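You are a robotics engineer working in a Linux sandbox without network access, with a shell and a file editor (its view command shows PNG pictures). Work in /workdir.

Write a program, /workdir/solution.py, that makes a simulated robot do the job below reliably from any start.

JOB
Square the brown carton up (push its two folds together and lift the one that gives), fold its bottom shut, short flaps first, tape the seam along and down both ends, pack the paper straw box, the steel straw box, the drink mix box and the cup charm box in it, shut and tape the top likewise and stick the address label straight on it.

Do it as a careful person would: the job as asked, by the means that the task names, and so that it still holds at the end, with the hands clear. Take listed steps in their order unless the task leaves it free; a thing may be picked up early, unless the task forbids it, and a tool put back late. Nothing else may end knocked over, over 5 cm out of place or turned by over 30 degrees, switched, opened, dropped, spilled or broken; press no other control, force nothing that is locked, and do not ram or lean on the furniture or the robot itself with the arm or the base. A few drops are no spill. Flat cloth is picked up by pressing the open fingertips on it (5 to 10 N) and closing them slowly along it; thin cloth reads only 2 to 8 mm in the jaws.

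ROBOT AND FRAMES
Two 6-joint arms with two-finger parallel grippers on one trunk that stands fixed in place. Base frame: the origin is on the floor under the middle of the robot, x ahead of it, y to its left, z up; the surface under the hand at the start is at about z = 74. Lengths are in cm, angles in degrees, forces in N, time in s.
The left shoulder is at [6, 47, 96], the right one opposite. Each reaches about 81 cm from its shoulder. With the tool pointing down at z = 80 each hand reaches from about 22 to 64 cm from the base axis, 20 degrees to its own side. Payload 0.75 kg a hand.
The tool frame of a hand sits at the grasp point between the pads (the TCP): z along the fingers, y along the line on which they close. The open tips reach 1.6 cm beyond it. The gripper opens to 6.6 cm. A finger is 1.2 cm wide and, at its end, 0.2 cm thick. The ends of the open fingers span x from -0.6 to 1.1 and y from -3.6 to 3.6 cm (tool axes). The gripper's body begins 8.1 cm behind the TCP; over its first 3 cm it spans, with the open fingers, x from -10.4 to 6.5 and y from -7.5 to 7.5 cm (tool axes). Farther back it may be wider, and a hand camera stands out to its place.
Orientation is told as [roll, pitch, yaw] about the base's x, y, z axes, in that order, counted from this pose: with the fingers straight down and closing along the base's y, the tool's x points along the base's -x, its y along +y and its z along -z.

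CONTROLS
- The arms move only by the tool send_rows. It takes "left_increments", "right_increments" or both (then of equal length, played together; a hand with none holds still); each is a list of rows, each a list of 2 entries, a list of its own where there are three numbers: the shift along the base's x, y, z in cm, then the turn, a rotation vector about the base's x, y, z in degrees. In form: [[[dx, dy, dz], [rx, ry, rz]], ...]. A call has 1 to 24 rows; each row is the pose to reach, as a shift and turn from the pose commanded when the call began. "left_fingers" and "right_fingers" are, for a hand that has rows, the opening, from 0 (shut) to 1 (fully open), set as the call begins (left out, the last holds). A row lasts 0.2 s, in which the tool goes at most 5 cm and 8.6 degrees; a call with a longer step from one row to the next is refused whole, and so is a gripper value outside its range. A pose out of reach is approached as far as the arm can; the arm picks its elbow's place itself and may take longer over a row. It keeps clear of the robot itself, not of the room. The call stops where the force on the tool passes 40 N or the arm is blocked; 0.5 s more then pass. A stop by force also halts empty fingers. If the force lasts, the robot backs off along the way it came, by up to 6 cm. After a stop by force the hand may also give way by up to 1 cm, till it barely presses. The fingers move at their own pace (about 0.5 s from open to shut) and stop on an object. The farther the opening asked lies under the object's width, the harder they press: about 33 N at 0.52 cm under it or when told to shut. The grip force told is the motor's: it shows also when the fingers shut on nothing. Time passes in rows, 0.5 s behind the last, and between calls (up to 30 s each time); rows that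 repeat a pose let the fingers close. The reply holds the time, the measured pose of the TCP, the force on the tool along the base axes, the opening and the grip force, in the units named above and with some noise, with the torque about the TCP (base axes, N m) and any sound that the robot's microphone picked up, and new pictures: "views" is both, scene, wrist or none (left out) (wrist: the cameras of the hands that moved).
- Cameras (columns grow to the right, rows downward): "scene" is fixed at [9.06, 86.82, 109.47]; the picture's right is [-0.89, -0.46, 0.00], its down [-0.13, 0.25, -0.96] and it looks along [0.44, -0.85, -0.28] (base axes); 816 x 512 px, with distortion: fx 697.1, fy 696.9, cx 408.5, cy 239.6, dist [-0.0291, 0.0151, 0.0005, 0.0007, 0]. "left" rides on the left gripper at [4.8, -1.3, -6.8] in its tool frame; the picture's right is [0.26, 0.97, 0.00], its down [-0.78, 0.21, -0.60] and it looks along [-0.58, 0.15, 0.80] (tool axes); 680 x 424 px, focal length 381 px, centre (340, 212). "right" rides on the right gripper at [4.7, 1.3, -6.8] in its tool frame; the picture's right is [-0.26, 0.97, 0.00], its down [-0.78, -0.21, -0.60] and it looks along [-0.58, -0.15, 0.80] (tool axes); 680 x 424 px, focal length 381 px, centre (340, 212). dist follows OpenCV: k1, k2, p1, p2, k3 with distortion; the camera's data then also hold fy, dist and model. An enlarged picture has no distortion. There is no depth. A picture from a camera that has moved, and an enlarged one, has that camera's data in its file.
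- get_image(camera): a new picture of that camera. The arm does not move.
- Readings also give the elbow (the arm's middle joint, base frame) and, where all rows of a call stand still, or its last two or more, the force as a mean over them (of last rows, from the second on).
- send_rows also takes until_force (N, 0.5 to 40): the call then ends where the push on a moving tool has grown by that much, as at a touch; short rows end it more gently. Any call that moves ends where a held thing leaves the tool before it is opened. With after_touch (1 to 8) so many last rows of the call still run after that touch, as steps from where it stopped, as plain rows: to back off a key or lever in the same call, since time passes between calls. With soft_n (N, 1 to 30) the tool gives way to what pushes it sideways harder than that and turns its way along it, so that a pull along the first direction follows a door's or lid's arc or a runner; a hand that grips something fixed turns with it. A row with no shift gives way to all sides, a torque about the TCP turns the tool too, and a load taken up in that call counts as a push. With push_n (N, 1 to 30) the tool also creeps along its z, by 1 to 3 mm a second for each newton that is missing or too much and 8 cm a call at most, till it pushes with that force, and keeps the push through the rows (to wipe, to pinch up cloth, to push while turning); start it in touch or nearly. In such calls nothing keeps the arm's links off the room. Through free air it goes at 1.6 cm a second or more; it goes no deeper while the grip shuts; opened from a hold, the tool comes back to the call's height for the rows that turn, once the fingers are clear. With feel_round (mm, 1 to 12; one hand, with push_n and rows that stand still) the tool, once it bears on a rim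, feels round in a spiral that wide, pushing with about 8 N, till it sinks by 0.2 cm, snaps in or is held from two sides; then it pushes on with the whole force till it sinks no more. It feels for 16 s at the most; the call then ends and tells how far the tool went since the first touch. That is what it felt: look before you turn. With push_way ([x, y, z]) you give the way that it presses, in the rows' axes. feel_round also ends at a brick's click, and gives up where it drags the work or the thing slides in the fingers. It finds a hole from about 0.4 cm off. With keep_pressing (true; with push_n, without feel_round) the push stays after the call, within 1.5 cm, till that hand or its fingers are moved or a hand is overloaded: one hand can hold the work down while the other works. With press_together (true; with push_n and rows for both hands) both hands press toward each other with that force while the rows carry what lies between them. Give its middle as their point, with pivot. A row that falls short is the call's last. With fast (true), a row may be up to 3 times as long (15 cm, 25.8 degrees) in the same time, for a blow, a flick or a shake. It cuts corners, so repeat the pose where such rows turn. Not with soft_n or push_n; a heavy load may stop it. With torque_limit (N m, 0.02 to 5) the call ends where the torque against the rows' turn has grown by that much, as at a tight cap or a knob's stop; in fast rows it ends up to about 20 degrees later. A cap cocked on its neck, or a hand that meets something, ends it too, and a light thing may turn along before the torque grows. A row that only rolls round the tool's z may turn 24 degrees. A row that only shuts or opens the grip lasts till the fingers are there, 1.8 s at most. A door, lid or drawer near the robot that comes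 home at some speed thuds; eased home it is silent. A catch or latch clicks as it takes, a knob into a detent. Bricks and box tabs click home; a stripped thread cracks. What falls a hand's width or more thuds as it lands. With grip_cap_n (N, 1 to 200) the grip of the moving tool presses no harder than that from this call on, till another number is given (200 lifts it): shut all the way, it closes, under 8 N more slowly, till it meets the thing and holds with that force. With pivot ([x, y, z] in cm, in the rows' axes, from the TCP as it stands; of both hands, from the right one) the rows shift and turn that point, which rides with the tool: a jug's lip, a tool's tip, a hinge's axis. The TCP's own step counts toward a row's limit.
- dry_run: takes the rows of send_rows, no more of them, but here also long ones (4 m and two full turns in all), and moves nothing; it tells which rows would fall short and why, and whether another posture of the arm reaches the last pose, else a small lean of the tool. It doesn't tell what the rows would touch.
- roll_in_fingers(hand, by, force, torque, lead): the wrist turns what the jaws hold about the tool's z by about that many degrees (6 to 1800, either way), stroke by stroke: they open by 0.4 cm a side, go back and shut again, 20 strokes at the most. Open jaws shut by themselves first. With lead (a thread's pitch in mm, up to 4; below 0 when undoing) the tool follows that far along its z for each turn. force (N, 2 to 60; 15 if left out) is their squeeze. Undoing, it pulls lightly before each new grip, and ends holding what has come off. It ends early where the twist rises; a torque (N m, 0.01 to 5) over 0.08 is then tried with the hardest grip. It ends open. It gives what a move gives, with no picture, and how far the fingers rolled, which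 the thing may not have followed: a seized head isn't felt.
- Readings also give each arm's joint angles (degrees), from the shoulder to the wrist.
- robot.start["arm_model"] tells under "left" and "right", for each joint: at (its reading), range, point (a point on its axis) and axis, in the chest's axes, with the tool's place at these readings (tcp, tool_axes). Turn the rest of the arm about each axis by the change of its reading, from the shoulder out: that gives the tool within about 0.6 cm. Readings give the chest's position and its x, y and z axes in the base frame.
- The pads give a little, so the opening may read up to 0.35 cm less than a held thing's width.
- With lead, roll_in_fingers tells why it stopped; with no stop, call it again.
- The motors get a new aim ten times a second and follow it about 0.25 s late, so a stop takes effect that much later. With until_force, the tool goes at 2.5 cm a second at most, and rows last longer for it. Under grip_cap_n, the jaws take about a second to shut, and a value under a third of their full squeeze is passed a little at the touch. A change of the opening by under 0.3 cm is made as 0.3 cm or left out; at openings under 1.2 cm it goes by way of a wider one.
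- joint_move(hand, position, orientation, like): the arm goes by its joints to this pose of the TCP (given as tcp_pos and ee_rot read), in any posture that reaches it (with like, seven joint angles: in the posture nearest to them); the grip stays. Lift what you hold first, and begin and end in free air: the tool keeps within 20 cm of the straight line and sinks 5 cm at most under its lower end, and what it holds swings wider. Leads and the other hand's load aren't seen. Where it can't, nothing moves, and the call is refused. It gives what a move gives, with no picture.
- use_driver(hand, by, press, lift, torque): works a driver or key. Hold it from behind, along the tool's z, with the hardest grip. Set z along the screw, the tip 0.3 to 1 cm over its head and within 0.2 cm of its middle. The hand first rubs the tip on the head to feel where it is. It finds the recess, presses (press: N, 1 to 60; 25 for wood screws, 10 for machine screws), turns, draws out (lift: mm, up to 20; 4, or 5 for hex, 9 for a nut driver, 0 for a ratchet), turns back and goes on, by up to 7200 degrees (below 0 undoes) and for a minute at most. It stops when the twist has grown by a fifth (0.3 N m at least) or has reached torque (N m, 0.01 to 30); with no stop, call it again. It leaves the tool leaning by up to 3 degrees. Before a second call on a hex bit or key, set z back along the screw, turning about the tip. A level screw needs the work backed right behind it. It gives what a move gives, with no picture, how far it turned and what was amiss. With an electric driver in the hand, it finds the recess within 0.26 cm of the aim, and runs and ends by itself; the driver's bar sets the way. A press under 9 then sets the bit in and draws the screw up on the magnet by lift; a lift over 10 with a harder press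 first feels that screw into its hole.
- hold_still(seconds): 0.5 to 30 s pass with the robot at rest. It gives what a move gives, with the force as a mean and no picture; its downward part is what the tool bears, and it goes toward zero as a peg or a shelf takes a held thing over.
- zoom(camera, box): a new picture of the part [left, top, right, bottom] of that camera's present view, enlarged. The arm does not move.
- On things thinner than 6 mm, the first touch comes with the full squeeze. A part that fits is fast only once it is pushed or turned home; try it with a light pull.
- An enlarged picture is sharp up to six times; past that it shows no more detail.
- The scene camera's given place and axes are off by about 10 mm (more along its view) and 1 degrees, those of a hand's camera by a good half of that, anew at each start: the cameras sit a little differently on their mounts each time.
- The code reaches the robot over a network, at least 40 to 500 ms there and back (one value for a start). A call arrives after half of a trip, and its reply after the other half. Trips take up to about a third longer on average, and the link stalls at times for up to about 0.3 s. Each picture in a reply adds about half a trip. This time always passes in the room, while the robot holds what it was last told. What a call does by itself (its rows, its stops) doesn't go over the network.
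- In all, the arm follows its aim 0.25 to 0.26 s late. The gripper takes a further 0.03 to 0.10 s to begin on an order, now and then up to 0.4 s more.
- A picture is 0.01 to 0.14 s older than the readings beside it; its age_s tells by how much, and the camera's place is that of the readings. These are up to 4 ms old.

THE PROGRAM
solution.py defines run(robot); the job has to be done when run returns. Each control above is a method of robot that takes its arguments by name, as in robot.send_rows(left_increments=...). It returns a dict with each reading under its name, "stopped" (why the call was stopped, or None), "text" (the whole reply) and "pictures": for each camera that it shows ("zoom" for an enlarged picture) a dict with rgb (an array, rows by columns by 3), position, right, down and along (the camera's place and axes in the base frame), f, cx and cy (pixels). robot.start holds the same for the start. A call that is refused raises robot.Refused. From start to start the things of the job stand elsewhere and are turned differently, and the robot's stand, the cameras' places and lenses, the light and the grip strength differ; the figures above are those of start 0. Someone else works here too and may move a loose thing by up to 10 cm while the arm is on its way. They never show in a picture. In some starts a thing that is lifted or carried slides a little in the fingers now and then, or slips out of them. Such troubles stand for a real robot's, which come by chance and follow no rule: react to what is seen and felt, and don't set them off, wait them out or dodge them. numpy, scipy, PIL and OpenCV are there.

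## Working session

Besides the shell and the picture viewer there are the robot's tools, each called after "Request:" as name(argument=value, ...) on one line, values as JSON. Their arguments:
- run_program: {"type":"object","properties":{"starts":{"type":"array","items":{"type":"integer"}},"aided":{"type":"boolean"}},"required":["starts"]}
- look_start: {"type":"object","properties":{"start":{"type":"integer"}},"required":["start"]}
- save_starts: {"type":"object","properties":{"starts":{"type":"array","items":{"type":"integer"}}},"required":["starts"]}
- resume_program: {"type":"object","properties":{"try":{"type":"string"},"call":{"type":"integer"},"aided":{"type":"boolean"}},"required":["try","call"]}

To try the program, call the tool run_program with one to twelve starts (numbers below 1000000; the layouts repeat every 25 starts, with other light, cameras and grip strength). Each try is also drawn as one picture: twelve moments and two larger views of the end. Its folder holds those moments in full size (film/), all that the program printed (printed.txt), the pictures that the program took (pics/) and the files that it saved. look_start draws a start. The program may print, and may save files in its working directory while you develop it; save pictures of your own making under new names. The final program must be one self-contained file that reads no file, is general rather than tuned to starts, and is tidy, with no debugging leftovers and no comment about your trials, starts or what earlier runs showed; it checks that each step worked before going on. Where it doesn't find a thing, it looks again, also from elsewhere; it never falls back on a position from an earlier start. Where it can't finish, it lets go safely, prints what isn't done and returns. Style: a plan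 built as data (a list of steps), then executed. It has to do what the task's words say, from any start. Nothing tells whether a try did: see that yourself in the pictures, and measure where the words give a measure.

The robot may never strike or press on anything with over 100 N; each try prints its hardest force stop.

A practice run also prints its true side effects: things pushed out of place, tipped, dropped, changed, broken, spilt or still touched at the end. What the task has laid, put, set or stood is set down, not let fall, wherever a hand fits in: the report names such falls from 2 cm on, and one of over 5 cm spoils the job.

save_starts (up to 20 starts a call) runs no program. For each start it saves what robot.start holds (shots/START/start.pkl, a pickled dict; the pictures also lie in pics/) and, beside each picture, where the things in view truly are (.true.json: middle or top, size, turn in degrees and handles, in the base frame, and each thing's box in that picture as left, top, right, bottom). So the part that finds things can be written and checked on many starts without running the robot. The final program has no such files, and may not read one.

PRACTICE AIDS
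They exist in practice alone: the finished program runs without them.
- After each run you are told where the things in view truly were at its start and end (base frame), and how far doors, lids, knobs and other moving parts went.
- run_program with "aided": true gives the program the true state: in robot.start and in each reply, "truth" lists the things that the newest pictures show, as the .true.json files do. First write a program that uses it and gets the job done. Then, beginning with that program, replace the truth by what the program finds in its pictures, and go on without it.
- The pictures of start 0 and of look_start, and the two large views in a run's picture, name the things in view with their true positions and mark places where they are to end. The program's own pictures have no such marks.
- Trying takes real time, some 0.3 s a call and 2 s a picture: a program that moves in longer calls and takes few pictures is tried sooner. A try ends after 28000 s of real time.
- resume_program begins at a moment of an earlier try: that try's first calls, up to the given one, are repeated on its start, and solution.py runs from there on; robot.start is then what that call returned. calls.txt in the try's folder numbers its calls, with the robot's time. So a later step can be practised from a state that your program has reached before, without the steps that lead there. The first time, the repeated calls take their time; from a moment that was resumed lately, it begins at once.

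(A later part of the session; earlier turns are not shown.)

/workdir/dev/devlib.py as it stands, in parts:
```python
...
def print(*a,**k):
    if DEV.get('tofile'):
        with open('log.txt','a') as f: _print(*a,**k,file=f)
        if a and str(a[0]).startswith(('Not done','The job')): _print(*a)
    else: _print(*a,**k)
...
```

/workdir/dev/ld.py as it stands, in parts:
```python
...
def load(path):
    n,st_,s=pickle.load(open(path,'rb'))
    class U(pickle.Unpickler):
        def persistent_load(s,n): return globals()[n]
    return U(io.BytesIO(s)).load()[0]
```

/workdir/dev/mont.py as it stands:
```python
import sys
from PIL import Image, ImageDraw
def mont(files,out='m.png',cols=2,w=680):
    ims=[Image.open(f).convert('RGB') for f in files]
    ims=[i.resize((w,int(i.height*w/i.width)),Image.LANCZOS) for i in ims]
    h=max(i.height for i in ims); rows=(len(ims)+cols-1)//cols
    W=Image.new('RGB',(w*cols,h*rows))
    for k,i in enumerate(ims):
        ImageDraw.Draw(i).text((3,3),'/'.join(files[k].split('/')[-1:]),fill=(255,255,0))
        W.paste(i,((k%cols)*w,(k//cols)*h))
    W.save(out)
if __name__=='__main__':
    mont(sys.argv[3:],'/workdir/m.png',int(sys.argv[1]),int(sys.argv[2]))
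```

View /workdir/runs/112_start1009/film.png

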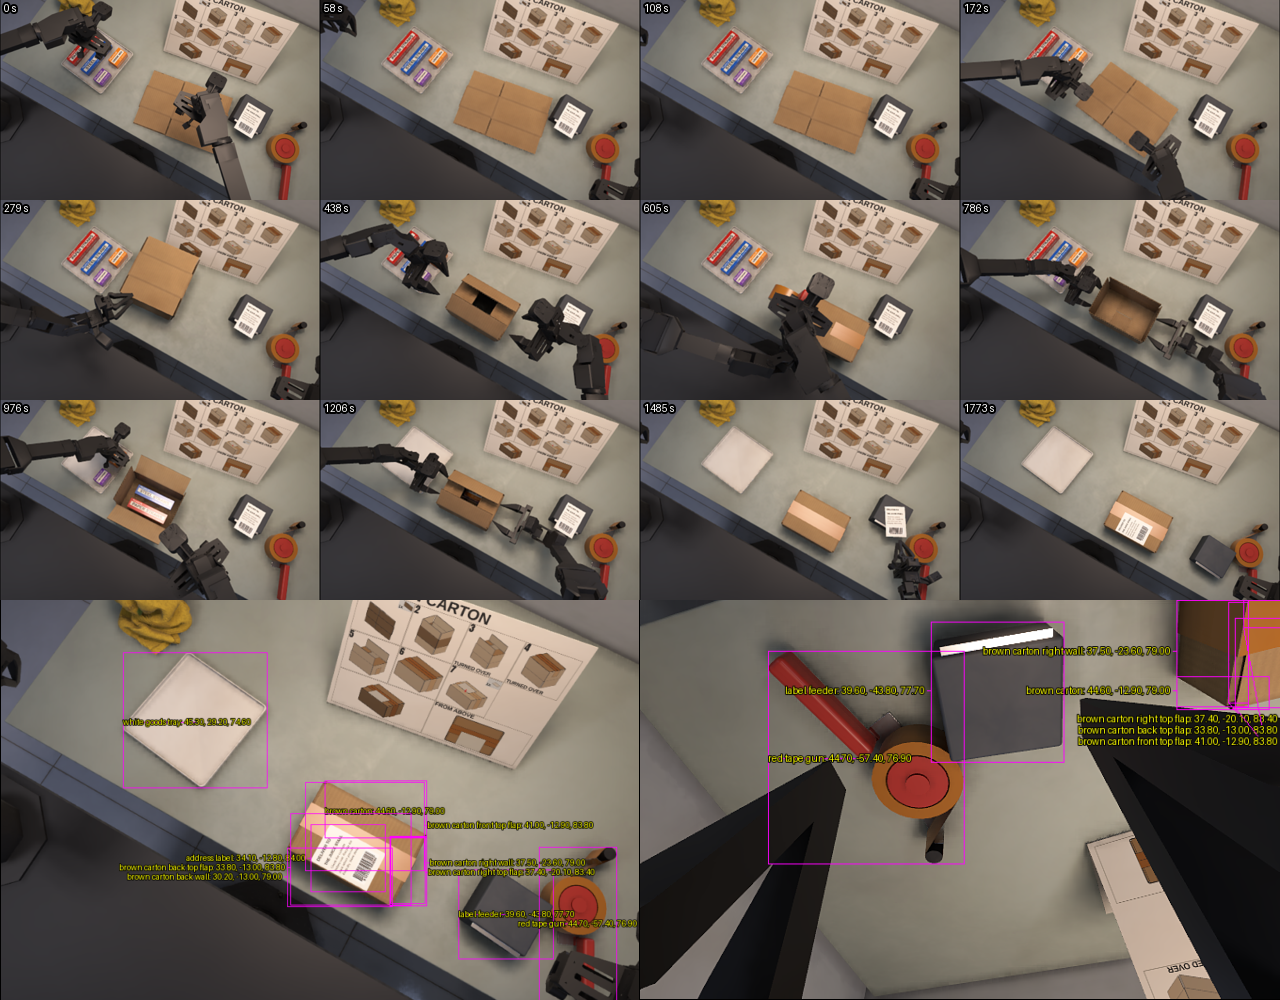

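```bash
cd /workdir/runs/112_start1009/pics; python3 ../../../dev/mont.py 4 400 786_right.png 789_right.png 800_left.png 805_left.png 815_right.png 818_right.png 820_right.png 830_left.png 845_right.png 848_right.png 850_right.png 859_left.png; ls m.png ../../../m.png 2>/dev/null; [ -f m.png ] && mv m.png /workdir/m.png; for f in 783_right 786_right 789_right 815_right 818_right 820_right 845_right 848_right 850_right; do python3 -c "
import json; m=json.load(open('$f.json')); print('$f',[round(x,1) for x in m['position']],[round(x,2) for x in m['along']])"; done
```

```text
../../../m.png
783_right [20.0, -36.2, 117.3] [0.36, 0.61, -0.71]
786_right [39.7, -40.0, 115.7] [0.32, 0.21, -0.92]
789_right [31.6, -37.1, 93.6] [0.88, -0.18, -0.44]
815_right [20.2, -36.3, 117.0] [0.48, 0.43, -0.76]
818_right [40.4, -42.5, 115.3] [0.4, -0.01, -0.92]
820_right [25.1, -38.9, 94.6] [0.87, -0.25, -0.42]
845_right [20.0, -36.4, 116.7] [0.48, 0.44, -0.76]
848_right [33.7, -46.0, 115.2] [0.39, -0.01, -0.92]
850_right [23.8, -54.0, 94.3] [0.87, 0.22, -0.43]
```

View /workdir/m.png

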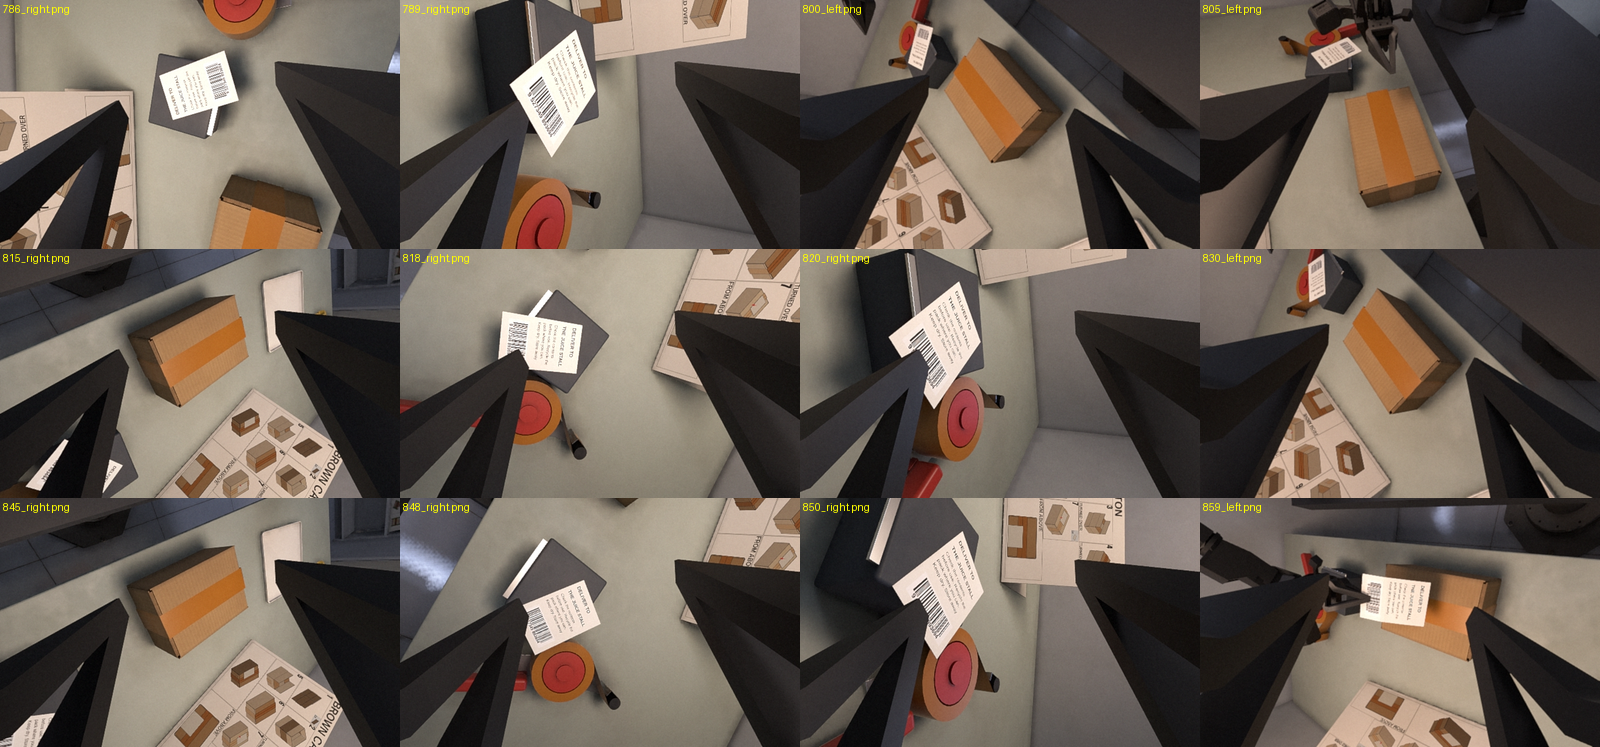

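```bash
cd /workdir/runs/112_start1009/pics; ls *.png | awk -F_ '$1>640 && $1<790' | tr '\n' ' '; python3 /workdir/dev/mont.py 4 400 $(ls *.png | awk -F_ '$1>660 && $1<786' | tail -16); [ -f m.png ] && mv m.png /workdir/m.png; cat /workdir/dev/mont.py
```

```text
652_left.png 654_right.png 656_right.png 666_left.png 667_left.png 670_left.png 672_left.png 675_left.png 701_left.png 703_left.png 704_left.png 707_left.png 709_left.png 711_left.png 760_right.png 762_left.png 764_right.png 766_left.png 768_right.png 770_left.png 771_right.png 781_left.png 783_right.png 786_right.png 789_right.png import sys
from PIL import Image, ImageDraw
def mont(files,out='m.png',cols=2,w=680):
    ims=[Image.open(f).convert('RGB') for f in files]
    ims=[i.resize((w,int(i.height*w/i.width)),Image.LANCZOS) for i in ims]
    h=max(i.height for i in ims); rows=(len(ims)+cols-1)//cols
    W=Image.new('RGB',(w*cols,h*rows))
    for k,i in enumerate(ims):
        ImageDraw.Draw(i).text((3,3),'/'.join(files[k].split('/')[-1:]),fill=(255,255,0))
        W.paste(i,((k%cols)*w,(k//cols)*h))
    W.save(out)
if __name__=='__main__':
    mont(sys.argv[3:],'/workdir/m.png',int(sys.argv[1]),int(sys.argv[2]))
```

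View /workdir/m.png

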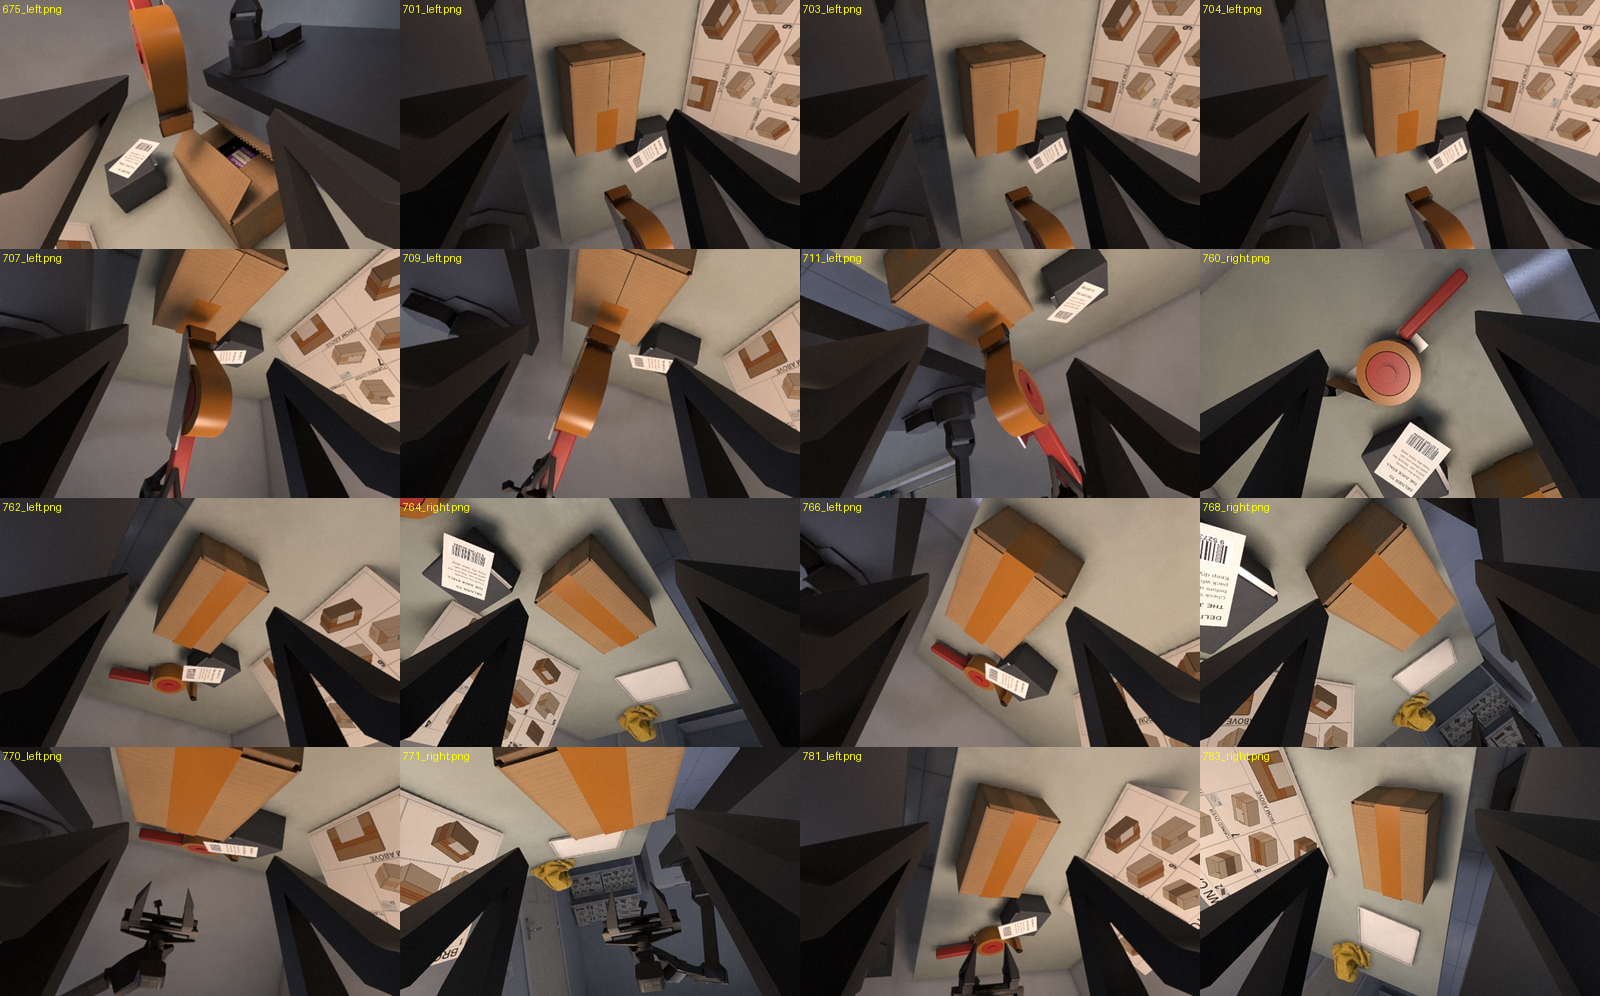

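```bash
cd /workdir/runs/112_start1009/pics; python3 /workdir/dev/mont.py 4 400 $(ls *.png | awk -F_ '$1>560 && $1<672' | tail -16); awk '$2>1150 && $2<1300 {printf "%s:%s:%s ", $1,$2,substr($4,1,4)}' ../calls.txt; cat 652_left.json | head -c 600
```

```text
559:1150.5:send 560:1153.3:send 561:1153.5:get_ 562:1157.6:send 563:1161.2:join 564:1162.1:send 565:1165.8:join 566:1167.3:send 567:1167.5:get_ 568:1167.7:get_ 569:1169.5:send 570:1171.2:send 571:1174.1:send 572:1178.4:send 573:1181.1:send 574:1182.3:send 575:1186.0:send 576:1186.2:get_ 577:1189.8:send 578:1190.0:get_ 579:1197.2:send 580:1197.4:get_ 581:1197.7:get_ 582:1199.0:send 583:1201.1:send 584:1202.2:send 585:1203.3:send 586:1204.4:send 587:1205.8:send 588:1210.2:send 589:1211.9:send 590:1213.0:send 591:1214.9:send 592:1218.4:send 593:1218.6:get_ 594:1222.4:send 595:1222.6:get_ 596:1226.2:send 597:1226.4:get_ 598:1228.2:send 599:1229.2:send 600:1230.3:send 601:1231.8:send 602:1233.5:send 603:1237.6:send 604:1240.0:send 605:1243.3:send 606:1244.8:send 607:1245.0:get_ 608:1245.3:get_ 609:1249.0:send 610:1251.7:send 611:1251.8:get_ 612:1254.4:send 613:1254.6:get_ 614:1260.0:send 615:1262.5:send 616:1262.7:get_ 617:1266.5:send 618:1271.6:send 619:1274.3:send 620:1275.4:send 621:1278.3:send 622:1280.0:send 623:1281.4:send 624:1282.5:send 625:1284.0:send 626:1285.1:send 627:1286.8:send 628:1288.8:send 629:1290.7:send 630:1292.2:send 631:1294.9:send 632:1297.6:send 633:1298.9:send {"position": [19.31, 5.9, 116.94], "right": [0.9114, 0.3653, 0.1893], "down": [0.1433, -0.7132, 0.6861], "along": [0.3858, -0.5982, -0.7024], "f": 380.6, "cx": 340.0, "cy": 212.0, "age_s": 0.039}
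```

View /workdir/m.png

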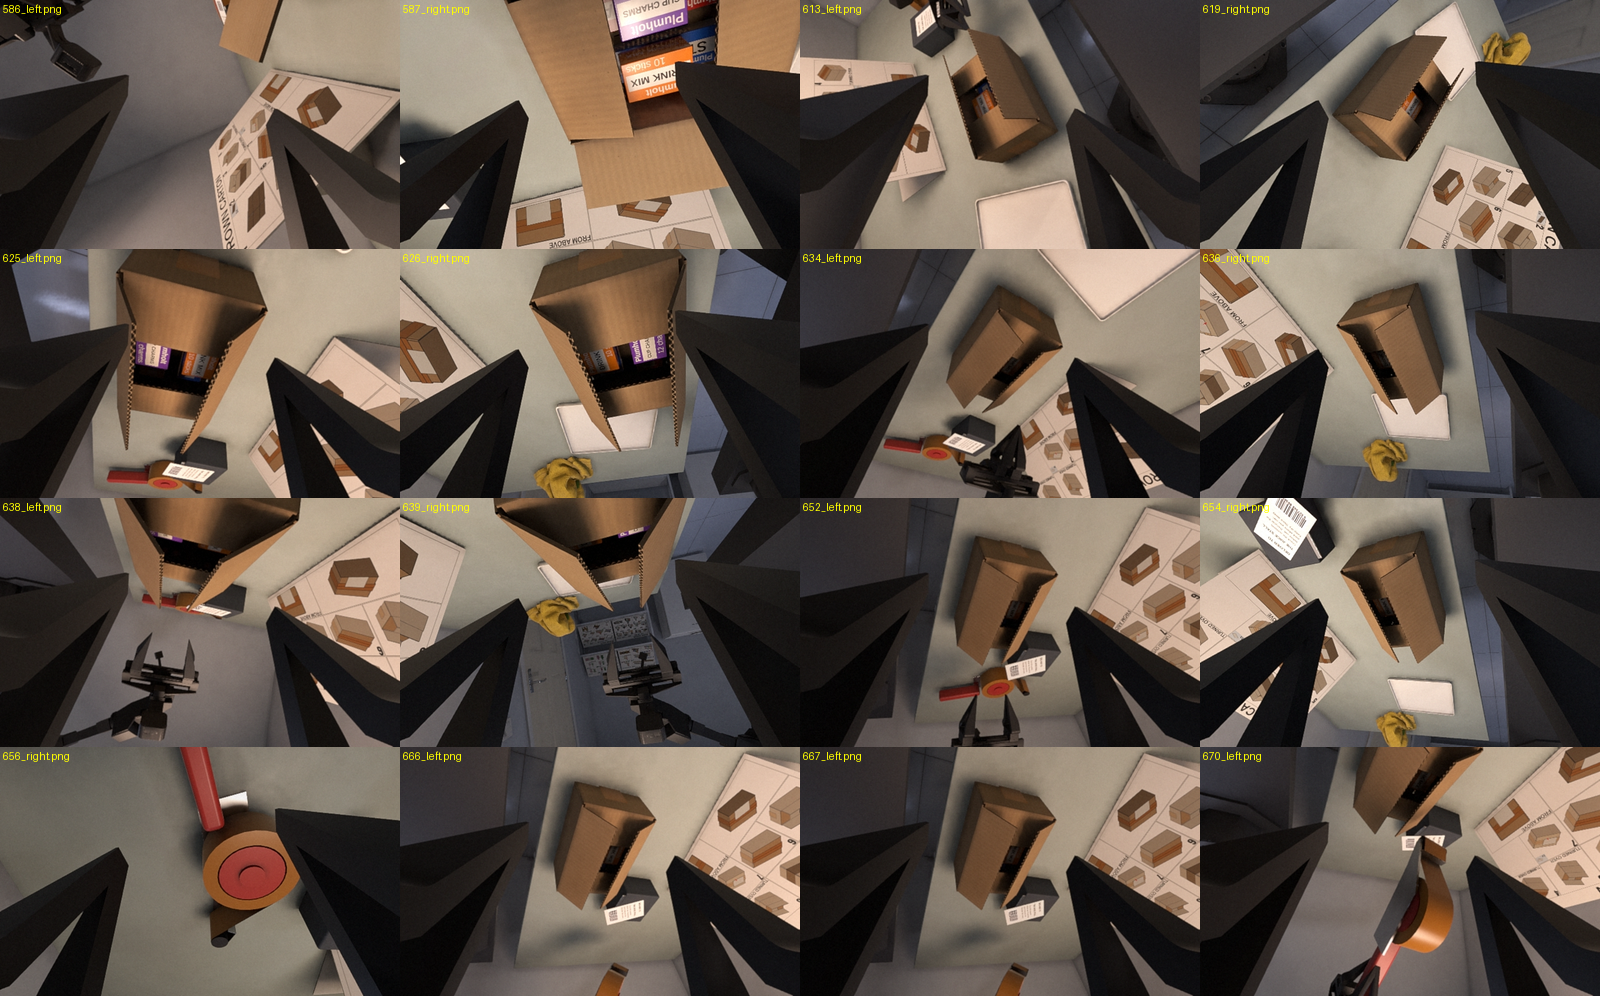

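```bash
cd /workdir/runs/112_start1016/pics; ls *.png | tail -14 | tr '\n' ' '; python3 /workdir/dev/mont.py 4 400 $(ls *.png | tail -24 | sed -n '1p;2p;4p;6p;8p;12p;13p;14p;15p;16p;17p;18p;19p;20p;21p;22p')
```

```text
777_left.png 779_right.png 782_left.png 783_right.png 795_left.png 798_right.png 802_right.png 806_right.png 815_left.png 817_left.png 818_left.png 858_left.png 860_right.png 862_left.png 
```

View /workdir/m.png

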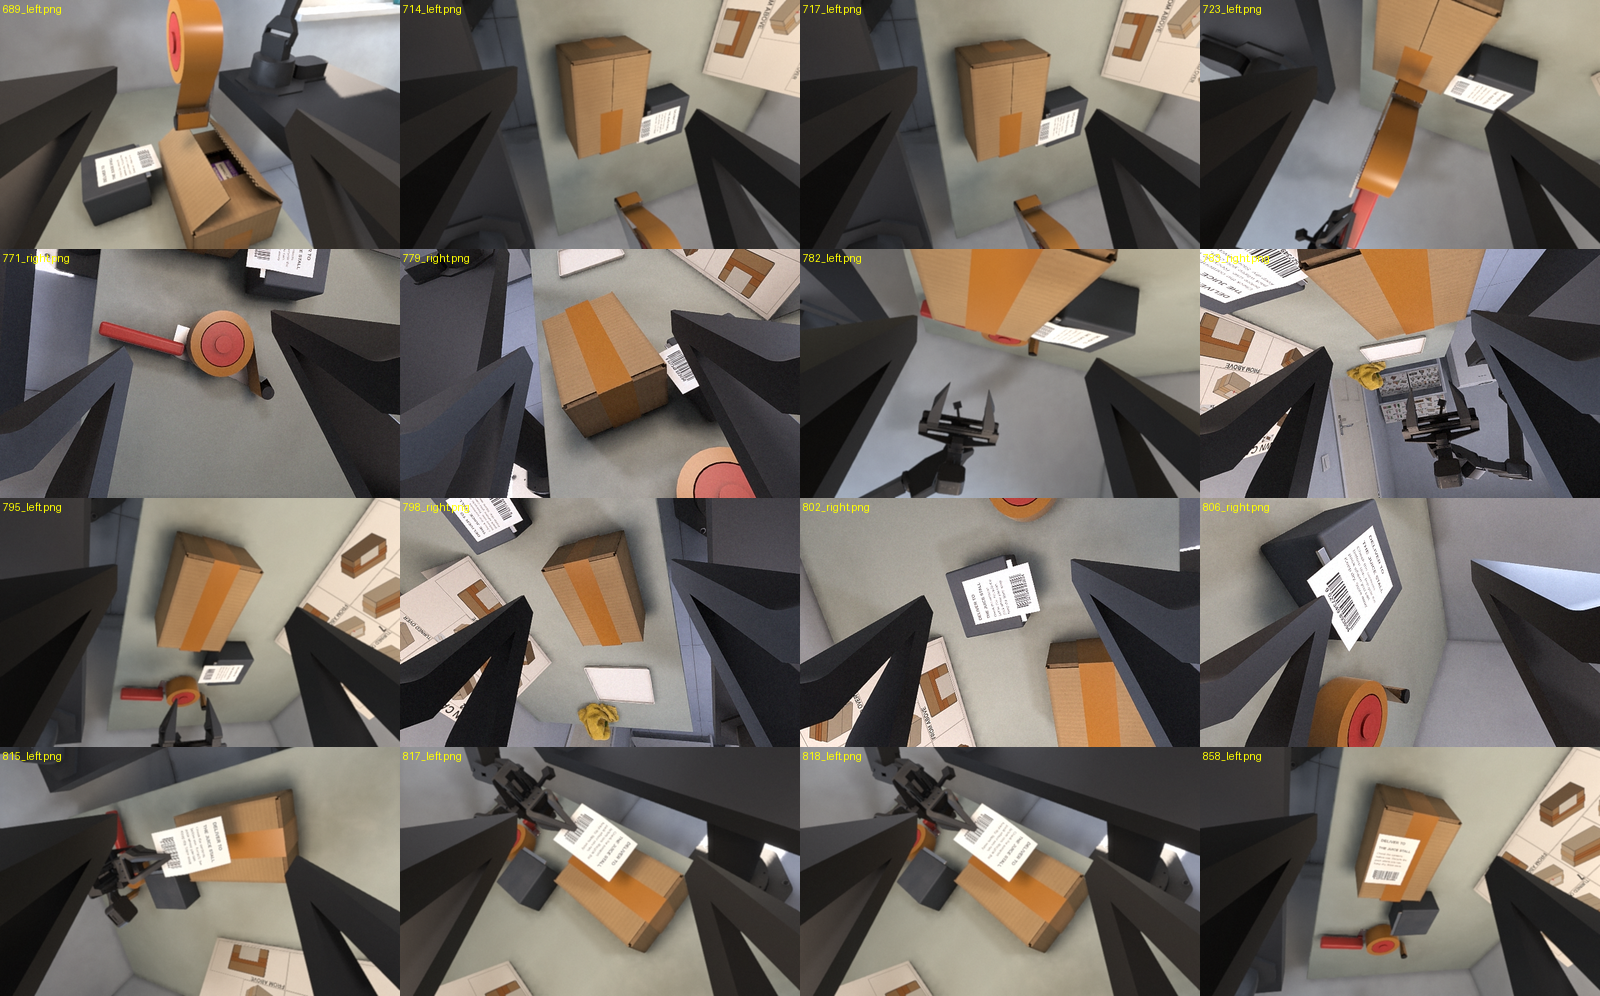

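View /workdir/runs/112_start1016/film.png

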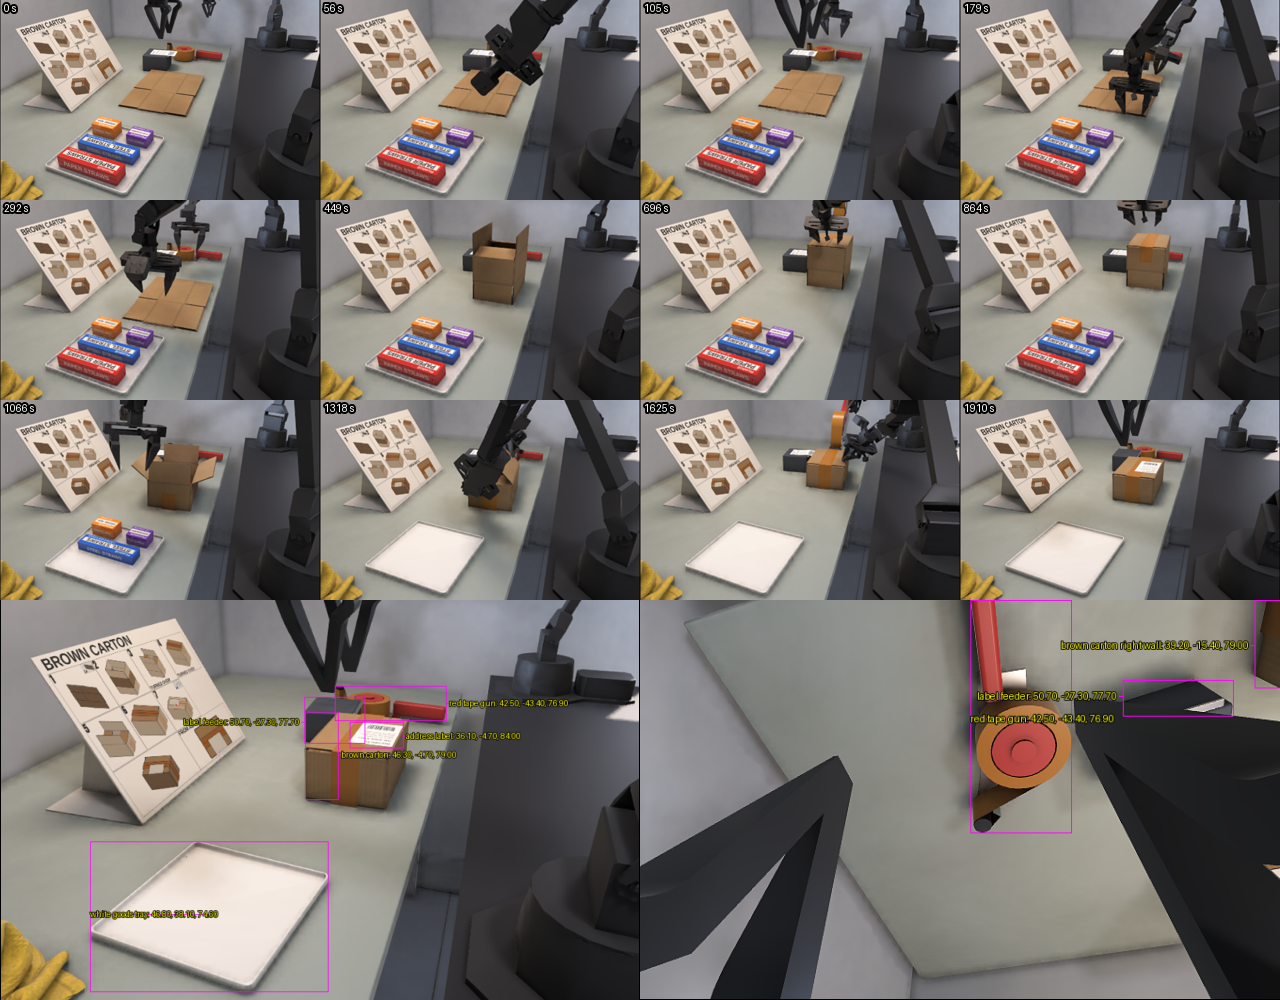

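```bash
cd /workdir; sed -n 1,87p dev/devlib.py | cut -c1-210; sed -n '121,200p' dev/devlib.py | cut -c1-210
```

```text
import pickle, base64, sys, time, io, traceback
np.set_printoptions(precision=2, suppress=True, linewidth=200)
DEV={'truth':{},'n':0,'pics':0}
_print=print
def print(*a,**k):
    if DEV.get('tofile'):
        with open('log.txt','a') as f: _print(*a,**k,file=f)
        if a and str(a[0]).startswith(('Not done','The job')): _print(*a)
    else: _print(*a,**k)
def T(o): return {t['name'].replace('brown carton ',''):t for t in o.get('truth',[])}
class Tap:
    def __init__(s,robot,n=0): s.r=robot; DEV['n']=n; s.start=robot.start; s.Refused=robot.Refused; DEV['truth'].update(T(robot.start)); DEV['scene']=DEV.get('scene') or {k:v for k,v in robot.start.get('picture
    def __getattr__(s,name):
        f=getattr(s.r,name)
        def call(**kw):
            DEV['n']+=1; o=f(**kw); DEV['last']=o
            if DEV.get('tofile') and 'left_tcp_pos' in o and name!='get_image':
                fr=sys._getframe(1); who=[]
                while fr and len(who)<2:
                    if fr.f_code.co_name not in('play','move','grip','<lambda>','do_stage','run'): who.append(f'{fr.f_code.co_name}:{fr.f_lineno}')
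                    fr=fr.f_back
                with open('trace.txt','a') as g: _print(DEV['n'],name[:4],*who,*[f"| {np.round(o[h+'_tcp_pos'],1)} F{np.round(o[h+'_contact_force']).astype(int)} g{o[h+'_finger_gap']}" for h in HANDS],*[l[:60] 
            if o.get('truth'): DEV['truth'].update(T(o)); DEV['seen']=o
            for l in o['text'].split('\n'):
                if name in('send_rows','hold_still','joint_move') and not l.startswith(('time','left_','right_','chest','stops so')) and 'joints allow' not in l and not l.startswith('heard: rip'): print(f"   >>
            return o
        return call
def zoom_at(P,size):
    p=DEV['scene']; d=np.array(P,float)-p['position']; z=d@p['along']; u,v=p['cx']+p['f']*(d@p['right'])/z,p['cy']+p['f']*(d@p['down'])/z; H,W=512,816
    r=min(size/2*p['f']/z,W/2-1); rh=r*H/W; u=np.clip(u,r,W-r); v=np.clip(v,rh,H-rh)
    return DEV['robot'].zoom(camera='scene',box=[int(u-r),int(v-rh),int(u+r),int(v+rh)])
def st(b,tag='',hands=HANDS):
    s=f"{tag} #{DEV['n']}"
    for h in hands:
        a=b.arms[h]; s+=f" | {h[0]} p={a.pose.p.round(1)} e={(a.pose.p-a.goal.p).round(1)} er={np.round(turn_vector(a.pose.r@a.goal.r.T),0)} g={a.gap} m={joint_margin(a.joints):.0f}"
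    print(s)
def ck(job,name):
    r=job.rig.robot; job.rig.robot=None; f=io.BytesIO()
    class P(pickle.Pickler):
        def persistent_id(s,o):
            if isinstance(o,type) and globals().get(o.__name__) is o and o.__module__==__name__: return o.__name__
    P(f).dump((job,DEV['scene'])); pickle.dump((DEV['n'],DEV.get('stage'),f.getvalue()),open(f'ck_{name}.pkl','wb')); job.rig.robot=r
RESUME=AFTER=None
def begin(robot):
    if RESUME is None: return Job(Tap(robot))
    n,DEV['skip_to'],s=pickle.loads(base64.b64decode(RESUME))
    class U(pickle.Unpickler):
        def persistent_load(s,n): return globals()[n]
    job,DEV['scene']=U(io.BytesIO(s)).load(); job.rig.robot=Tap(robot,n); vars(job).setdefault('lost',{}); vars(job).setdefault('sizes',{k:v[0] for k,v in GOODS.items()}); job.held={'gun':'tape gun'}.get(job.he
def overlay(view,camera,blocks,text=''):
    im=cv2.resize(view.rgb,None,fx=1.5,fy=1.5); im[cv2.resize(view.clear,None,fx=1.5,fy=1.5)<.5]//=2
    m=view.edge_matches(blocks,camera,3)
    if len(m[0]):
        for p,t,s in zip(camera.project(block_points(blocks,m[0],m[1])),m[4],m[5]):
            cv2.circle(im,(int(1.5*p[0]+.75),int(1.5*p[1]+.75)),2,(255,0,0) if t<.2 else (0,255,0) if s else (0,255,255),-1)
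    cv2.putText(im,text,(6,28),0,.9,(255,255,0),2); return im
def gun_true(t,near,ty=None):
    c=np.array(t['centre']); h=np.array(t['handles'][0])
    def f(w):
        R=turn(w)@near.r; tl=np.degrees(np.arccos(np.clip(R[2,2],-1,1)))
        return np.r_[(c+R@vec(-9.35,-1.83,0.05)-h)/.05,(tl-t['tilt'])/.4,wrap(atand(R[1,0],R[0,0])-t['yaw'])*np.hypot(R[0,0],R[1,0])/.5*(abs(R[2,0])<.9),w/100,(0 if ty is None else (R[:,2]@ty)/.03)]
    return Pose(c,turn(optimize.least_squares(f,np.zeros(3)+.01).x)@near.r)
def carton_true(t,prior):
    fl=dict(prior.flaps); th=prior.opening
    for w in WALLS:
        for e in ENDS:
            if f'{w} {e} flap' in t: fl[w,e]=t[f'{w} {e} flap']['now']
    for w in ('left','right','back'):
        if f'{w} wall' in t: th=t[f'{w} wall']['now'] if w!='back' else 180-t[f'{w} wall']['now']
    def mk(x): return Carton(Pose(prior.pose.p+x[:3],turn(x[3:6])@prior.pose.r),th,fl)
    def f(x):
        c=mk(x); r=[x*1e-3]
        if 'brown carton' in t: r.append(c.wall('front').p-t['brown carton']['centre'])
        for w in WALLS:
            if f'{w} wall' in t: r.append(c.wall(w).p-t[f'{w} wall']['centre'])
            for e in ENDS:
                d=t.get(f'{w} {e} flap')
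                if d: F=c.flap(w,e); r+=[F.p-d['pivot'],F@vec(0,0,3.5)-d['centre']]
        return np.concatenate(r)
    s=optimize.least_squares(f,np.zeros(6)); c=mk(s.x); c.err=np.abs(s.fun).max(); return c
def cs(c):
    return f"p={c.pose.p.round(1)} yaw={c.pose.yaw:.0f} ez={c.pose.r[2,2]:.2f} o={c.opening:.0f} "+' '.join(e[0]+'='+','.join(str(round(c.flaps[w,e])) for w in WALLS) for e in ENDS if any(abs(c.flaps[w,e])>2 fo
def see(prior,tag='',size=55):
    t=T(zoom_at(prior.pose.p,size))
    if t: c=carton_true(t,prior); print('  true',tag,f"#{DEV['n']}",cs(c)); return c
NAMES={'label':'address label','tape gun':'red tape gun'}
            if r: return r
    Rig.play=play
def gsee(j,tag='',size=45):
    if not DEV.get('gsee'): return
    a=j.rig.right; g=a.pose@j.hold.inv(); t=T(zoom_at(g.p,size))
    if 'red tape gun' not in t: print(tag,'gun unseen'); return
    e=gun_true(t['red tape gun'],g,a.pose.r[:,1]); h=e.inv()@a.pose; c=carton_true(t,j.carton) if any('wall' in k for k in t) else j.carton; u=c.upright().inv()
    print(f"  gun {tag} #{DEV['n']} hold={h.p.round(1)} b={atand(h.r[0,2],-h.r[2,2]):.1f} flex={-57*h.r[0,1]:.0f} roller true={(u@(e@GUN_ROLLER)).round(1)} est={(j.carton.upright().inv()@(g@GUN_ROLLER)).round(1
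    return h

def lsee(j,tag='',size=26,at=None):
    if not DEV.get('lsee',1): return
    a=j.rig.right; o=zoom_at(a.pose@(4*Z) if at is None else at,size); t=T(o).get('address label'); u=j.carton.upright().inv()
    cv2.imwrite(f"l{DEV['n']:04d}_{tag}.jpg",o['pictures']['zoom']['rgb'][:,:,::-1])
    print(f"  label {tag} #{DEV['n']} g={a.gap} tip={(a.pose@(TIP*Z)).round(1)} {j.rig.heard[-20:]}",t and {k:v for k,v in t.items() if k not in('name','box')}); j.rig.heard=''

def dev_stage(name):
    DEV['stage']=name
    if DEV.get('skip_to') and DEV['skip_to']!=name: return True
    if DEV.get('stop_at') and name.startswith(DEV['stop_at']): DEV['stopped']=True
    return DEV.get('stopped')
def dev_step(j,name,args):
    if DEV.get('skip_to'):
        if AFTER.split('_',1)[1].replace('pack','take_box').replace('check_take_boxed','check_packed')!=name: return True
        DEV['skip_to']=None
    ck(j,f"{DEV['n']:04d}_{name}"); print('==',name,*args,f"#{DEV['n']} cpu={time.process_time():.0f}")
    if DEV.get('hook'): DEV['hook'](j,name,args)
def dev_trouble(j,e):
    print('TROUBLE',f"#{DEV['n']}",e)
    if j.carton:
        o=zoom_at(j.carton.pose.p,70); cv2.imwrite(f"x{DEV['n']:04d}_trouble.jpg",o['pictures']['zoom']['rgb'][:,:,::-1])
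        if any('wall' in k for k in T(o)): print('  true',cs(carton_true(T(o),j.carton)))
```

```bash
cd /workdir; ls; ls dev keep; wc -l dev/p*.py solution.py; cmp solution.py keep/final1.py && echo same
```

```text
__pycache__
a.txt
b.txt
dev
keep
m.png
pics
runs
shots
solution.py
start0
tab.py
dev:
all.py
b.sh
c1.py
c2.py
c3.py
c4.py
c5.py
cal0.pkl
cal2.pkl
clash.py
devlib.py
devlib_old.py
dg.sh
e1.py
e10.py
e11.py
e12.py
e13.py
e14.py
e15.py
e16.py
e17.py
e18.py
e19.py
e2.py
e20.py
e21.py
e22.py
e23.py
e24.py
e25.py
e26.py
e27.py
e28.py
e29.py
e3.py
e30.py
e31.py
e32.py
e33.py
e34.py
e35.py
e36.py
e37.py
e38.py
e39.py
e4.py
e40.py
e41.py
e42.py
e43.py
e5.py
e6.py
e7.py
e8.py
e9.py
final.py
fitj.py
fitj2.py
fitj3.py
fitk.py
g1.py
g2.py
g3.py
g4.py
g5.py
g6.py
g7.py
gn.py
h1.py
hist.py
k1.py
k2.py
k3.py
k4.py
kin.py
lay.py
ld.py
lib0.py
lo.py
mont.py
off.py
or.py
p0_math.py
p1_rig.py
p2_sight.py
p3_things.py
p4_eyes.py
p5_job.py
p6_fold.py
p7_tape.py
p8_pack.py
p8z_label.py
p9_plan.py
rg.py
rp.py
s1.py
s2.py
sim.py
sub.py
ts.py
vis.py
vm.sh
zm.sh

keep:
final1.py
   159 dev/p0_math.py
   261 dev/p1_rig.py
   274 dev/p2_sight.py
   140 dev/p3_things.py
   101 dev/p4_eyes.py
   137 dev/p5_job.py
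   256 dev/p6_fold.py
   282 dev/p7_tape.py
   141 dev/p8_pack.py
   123 dev/p8z_label.py
   104 dev/p9_plan.py
  1952 solution.py
  3930 total
same
```

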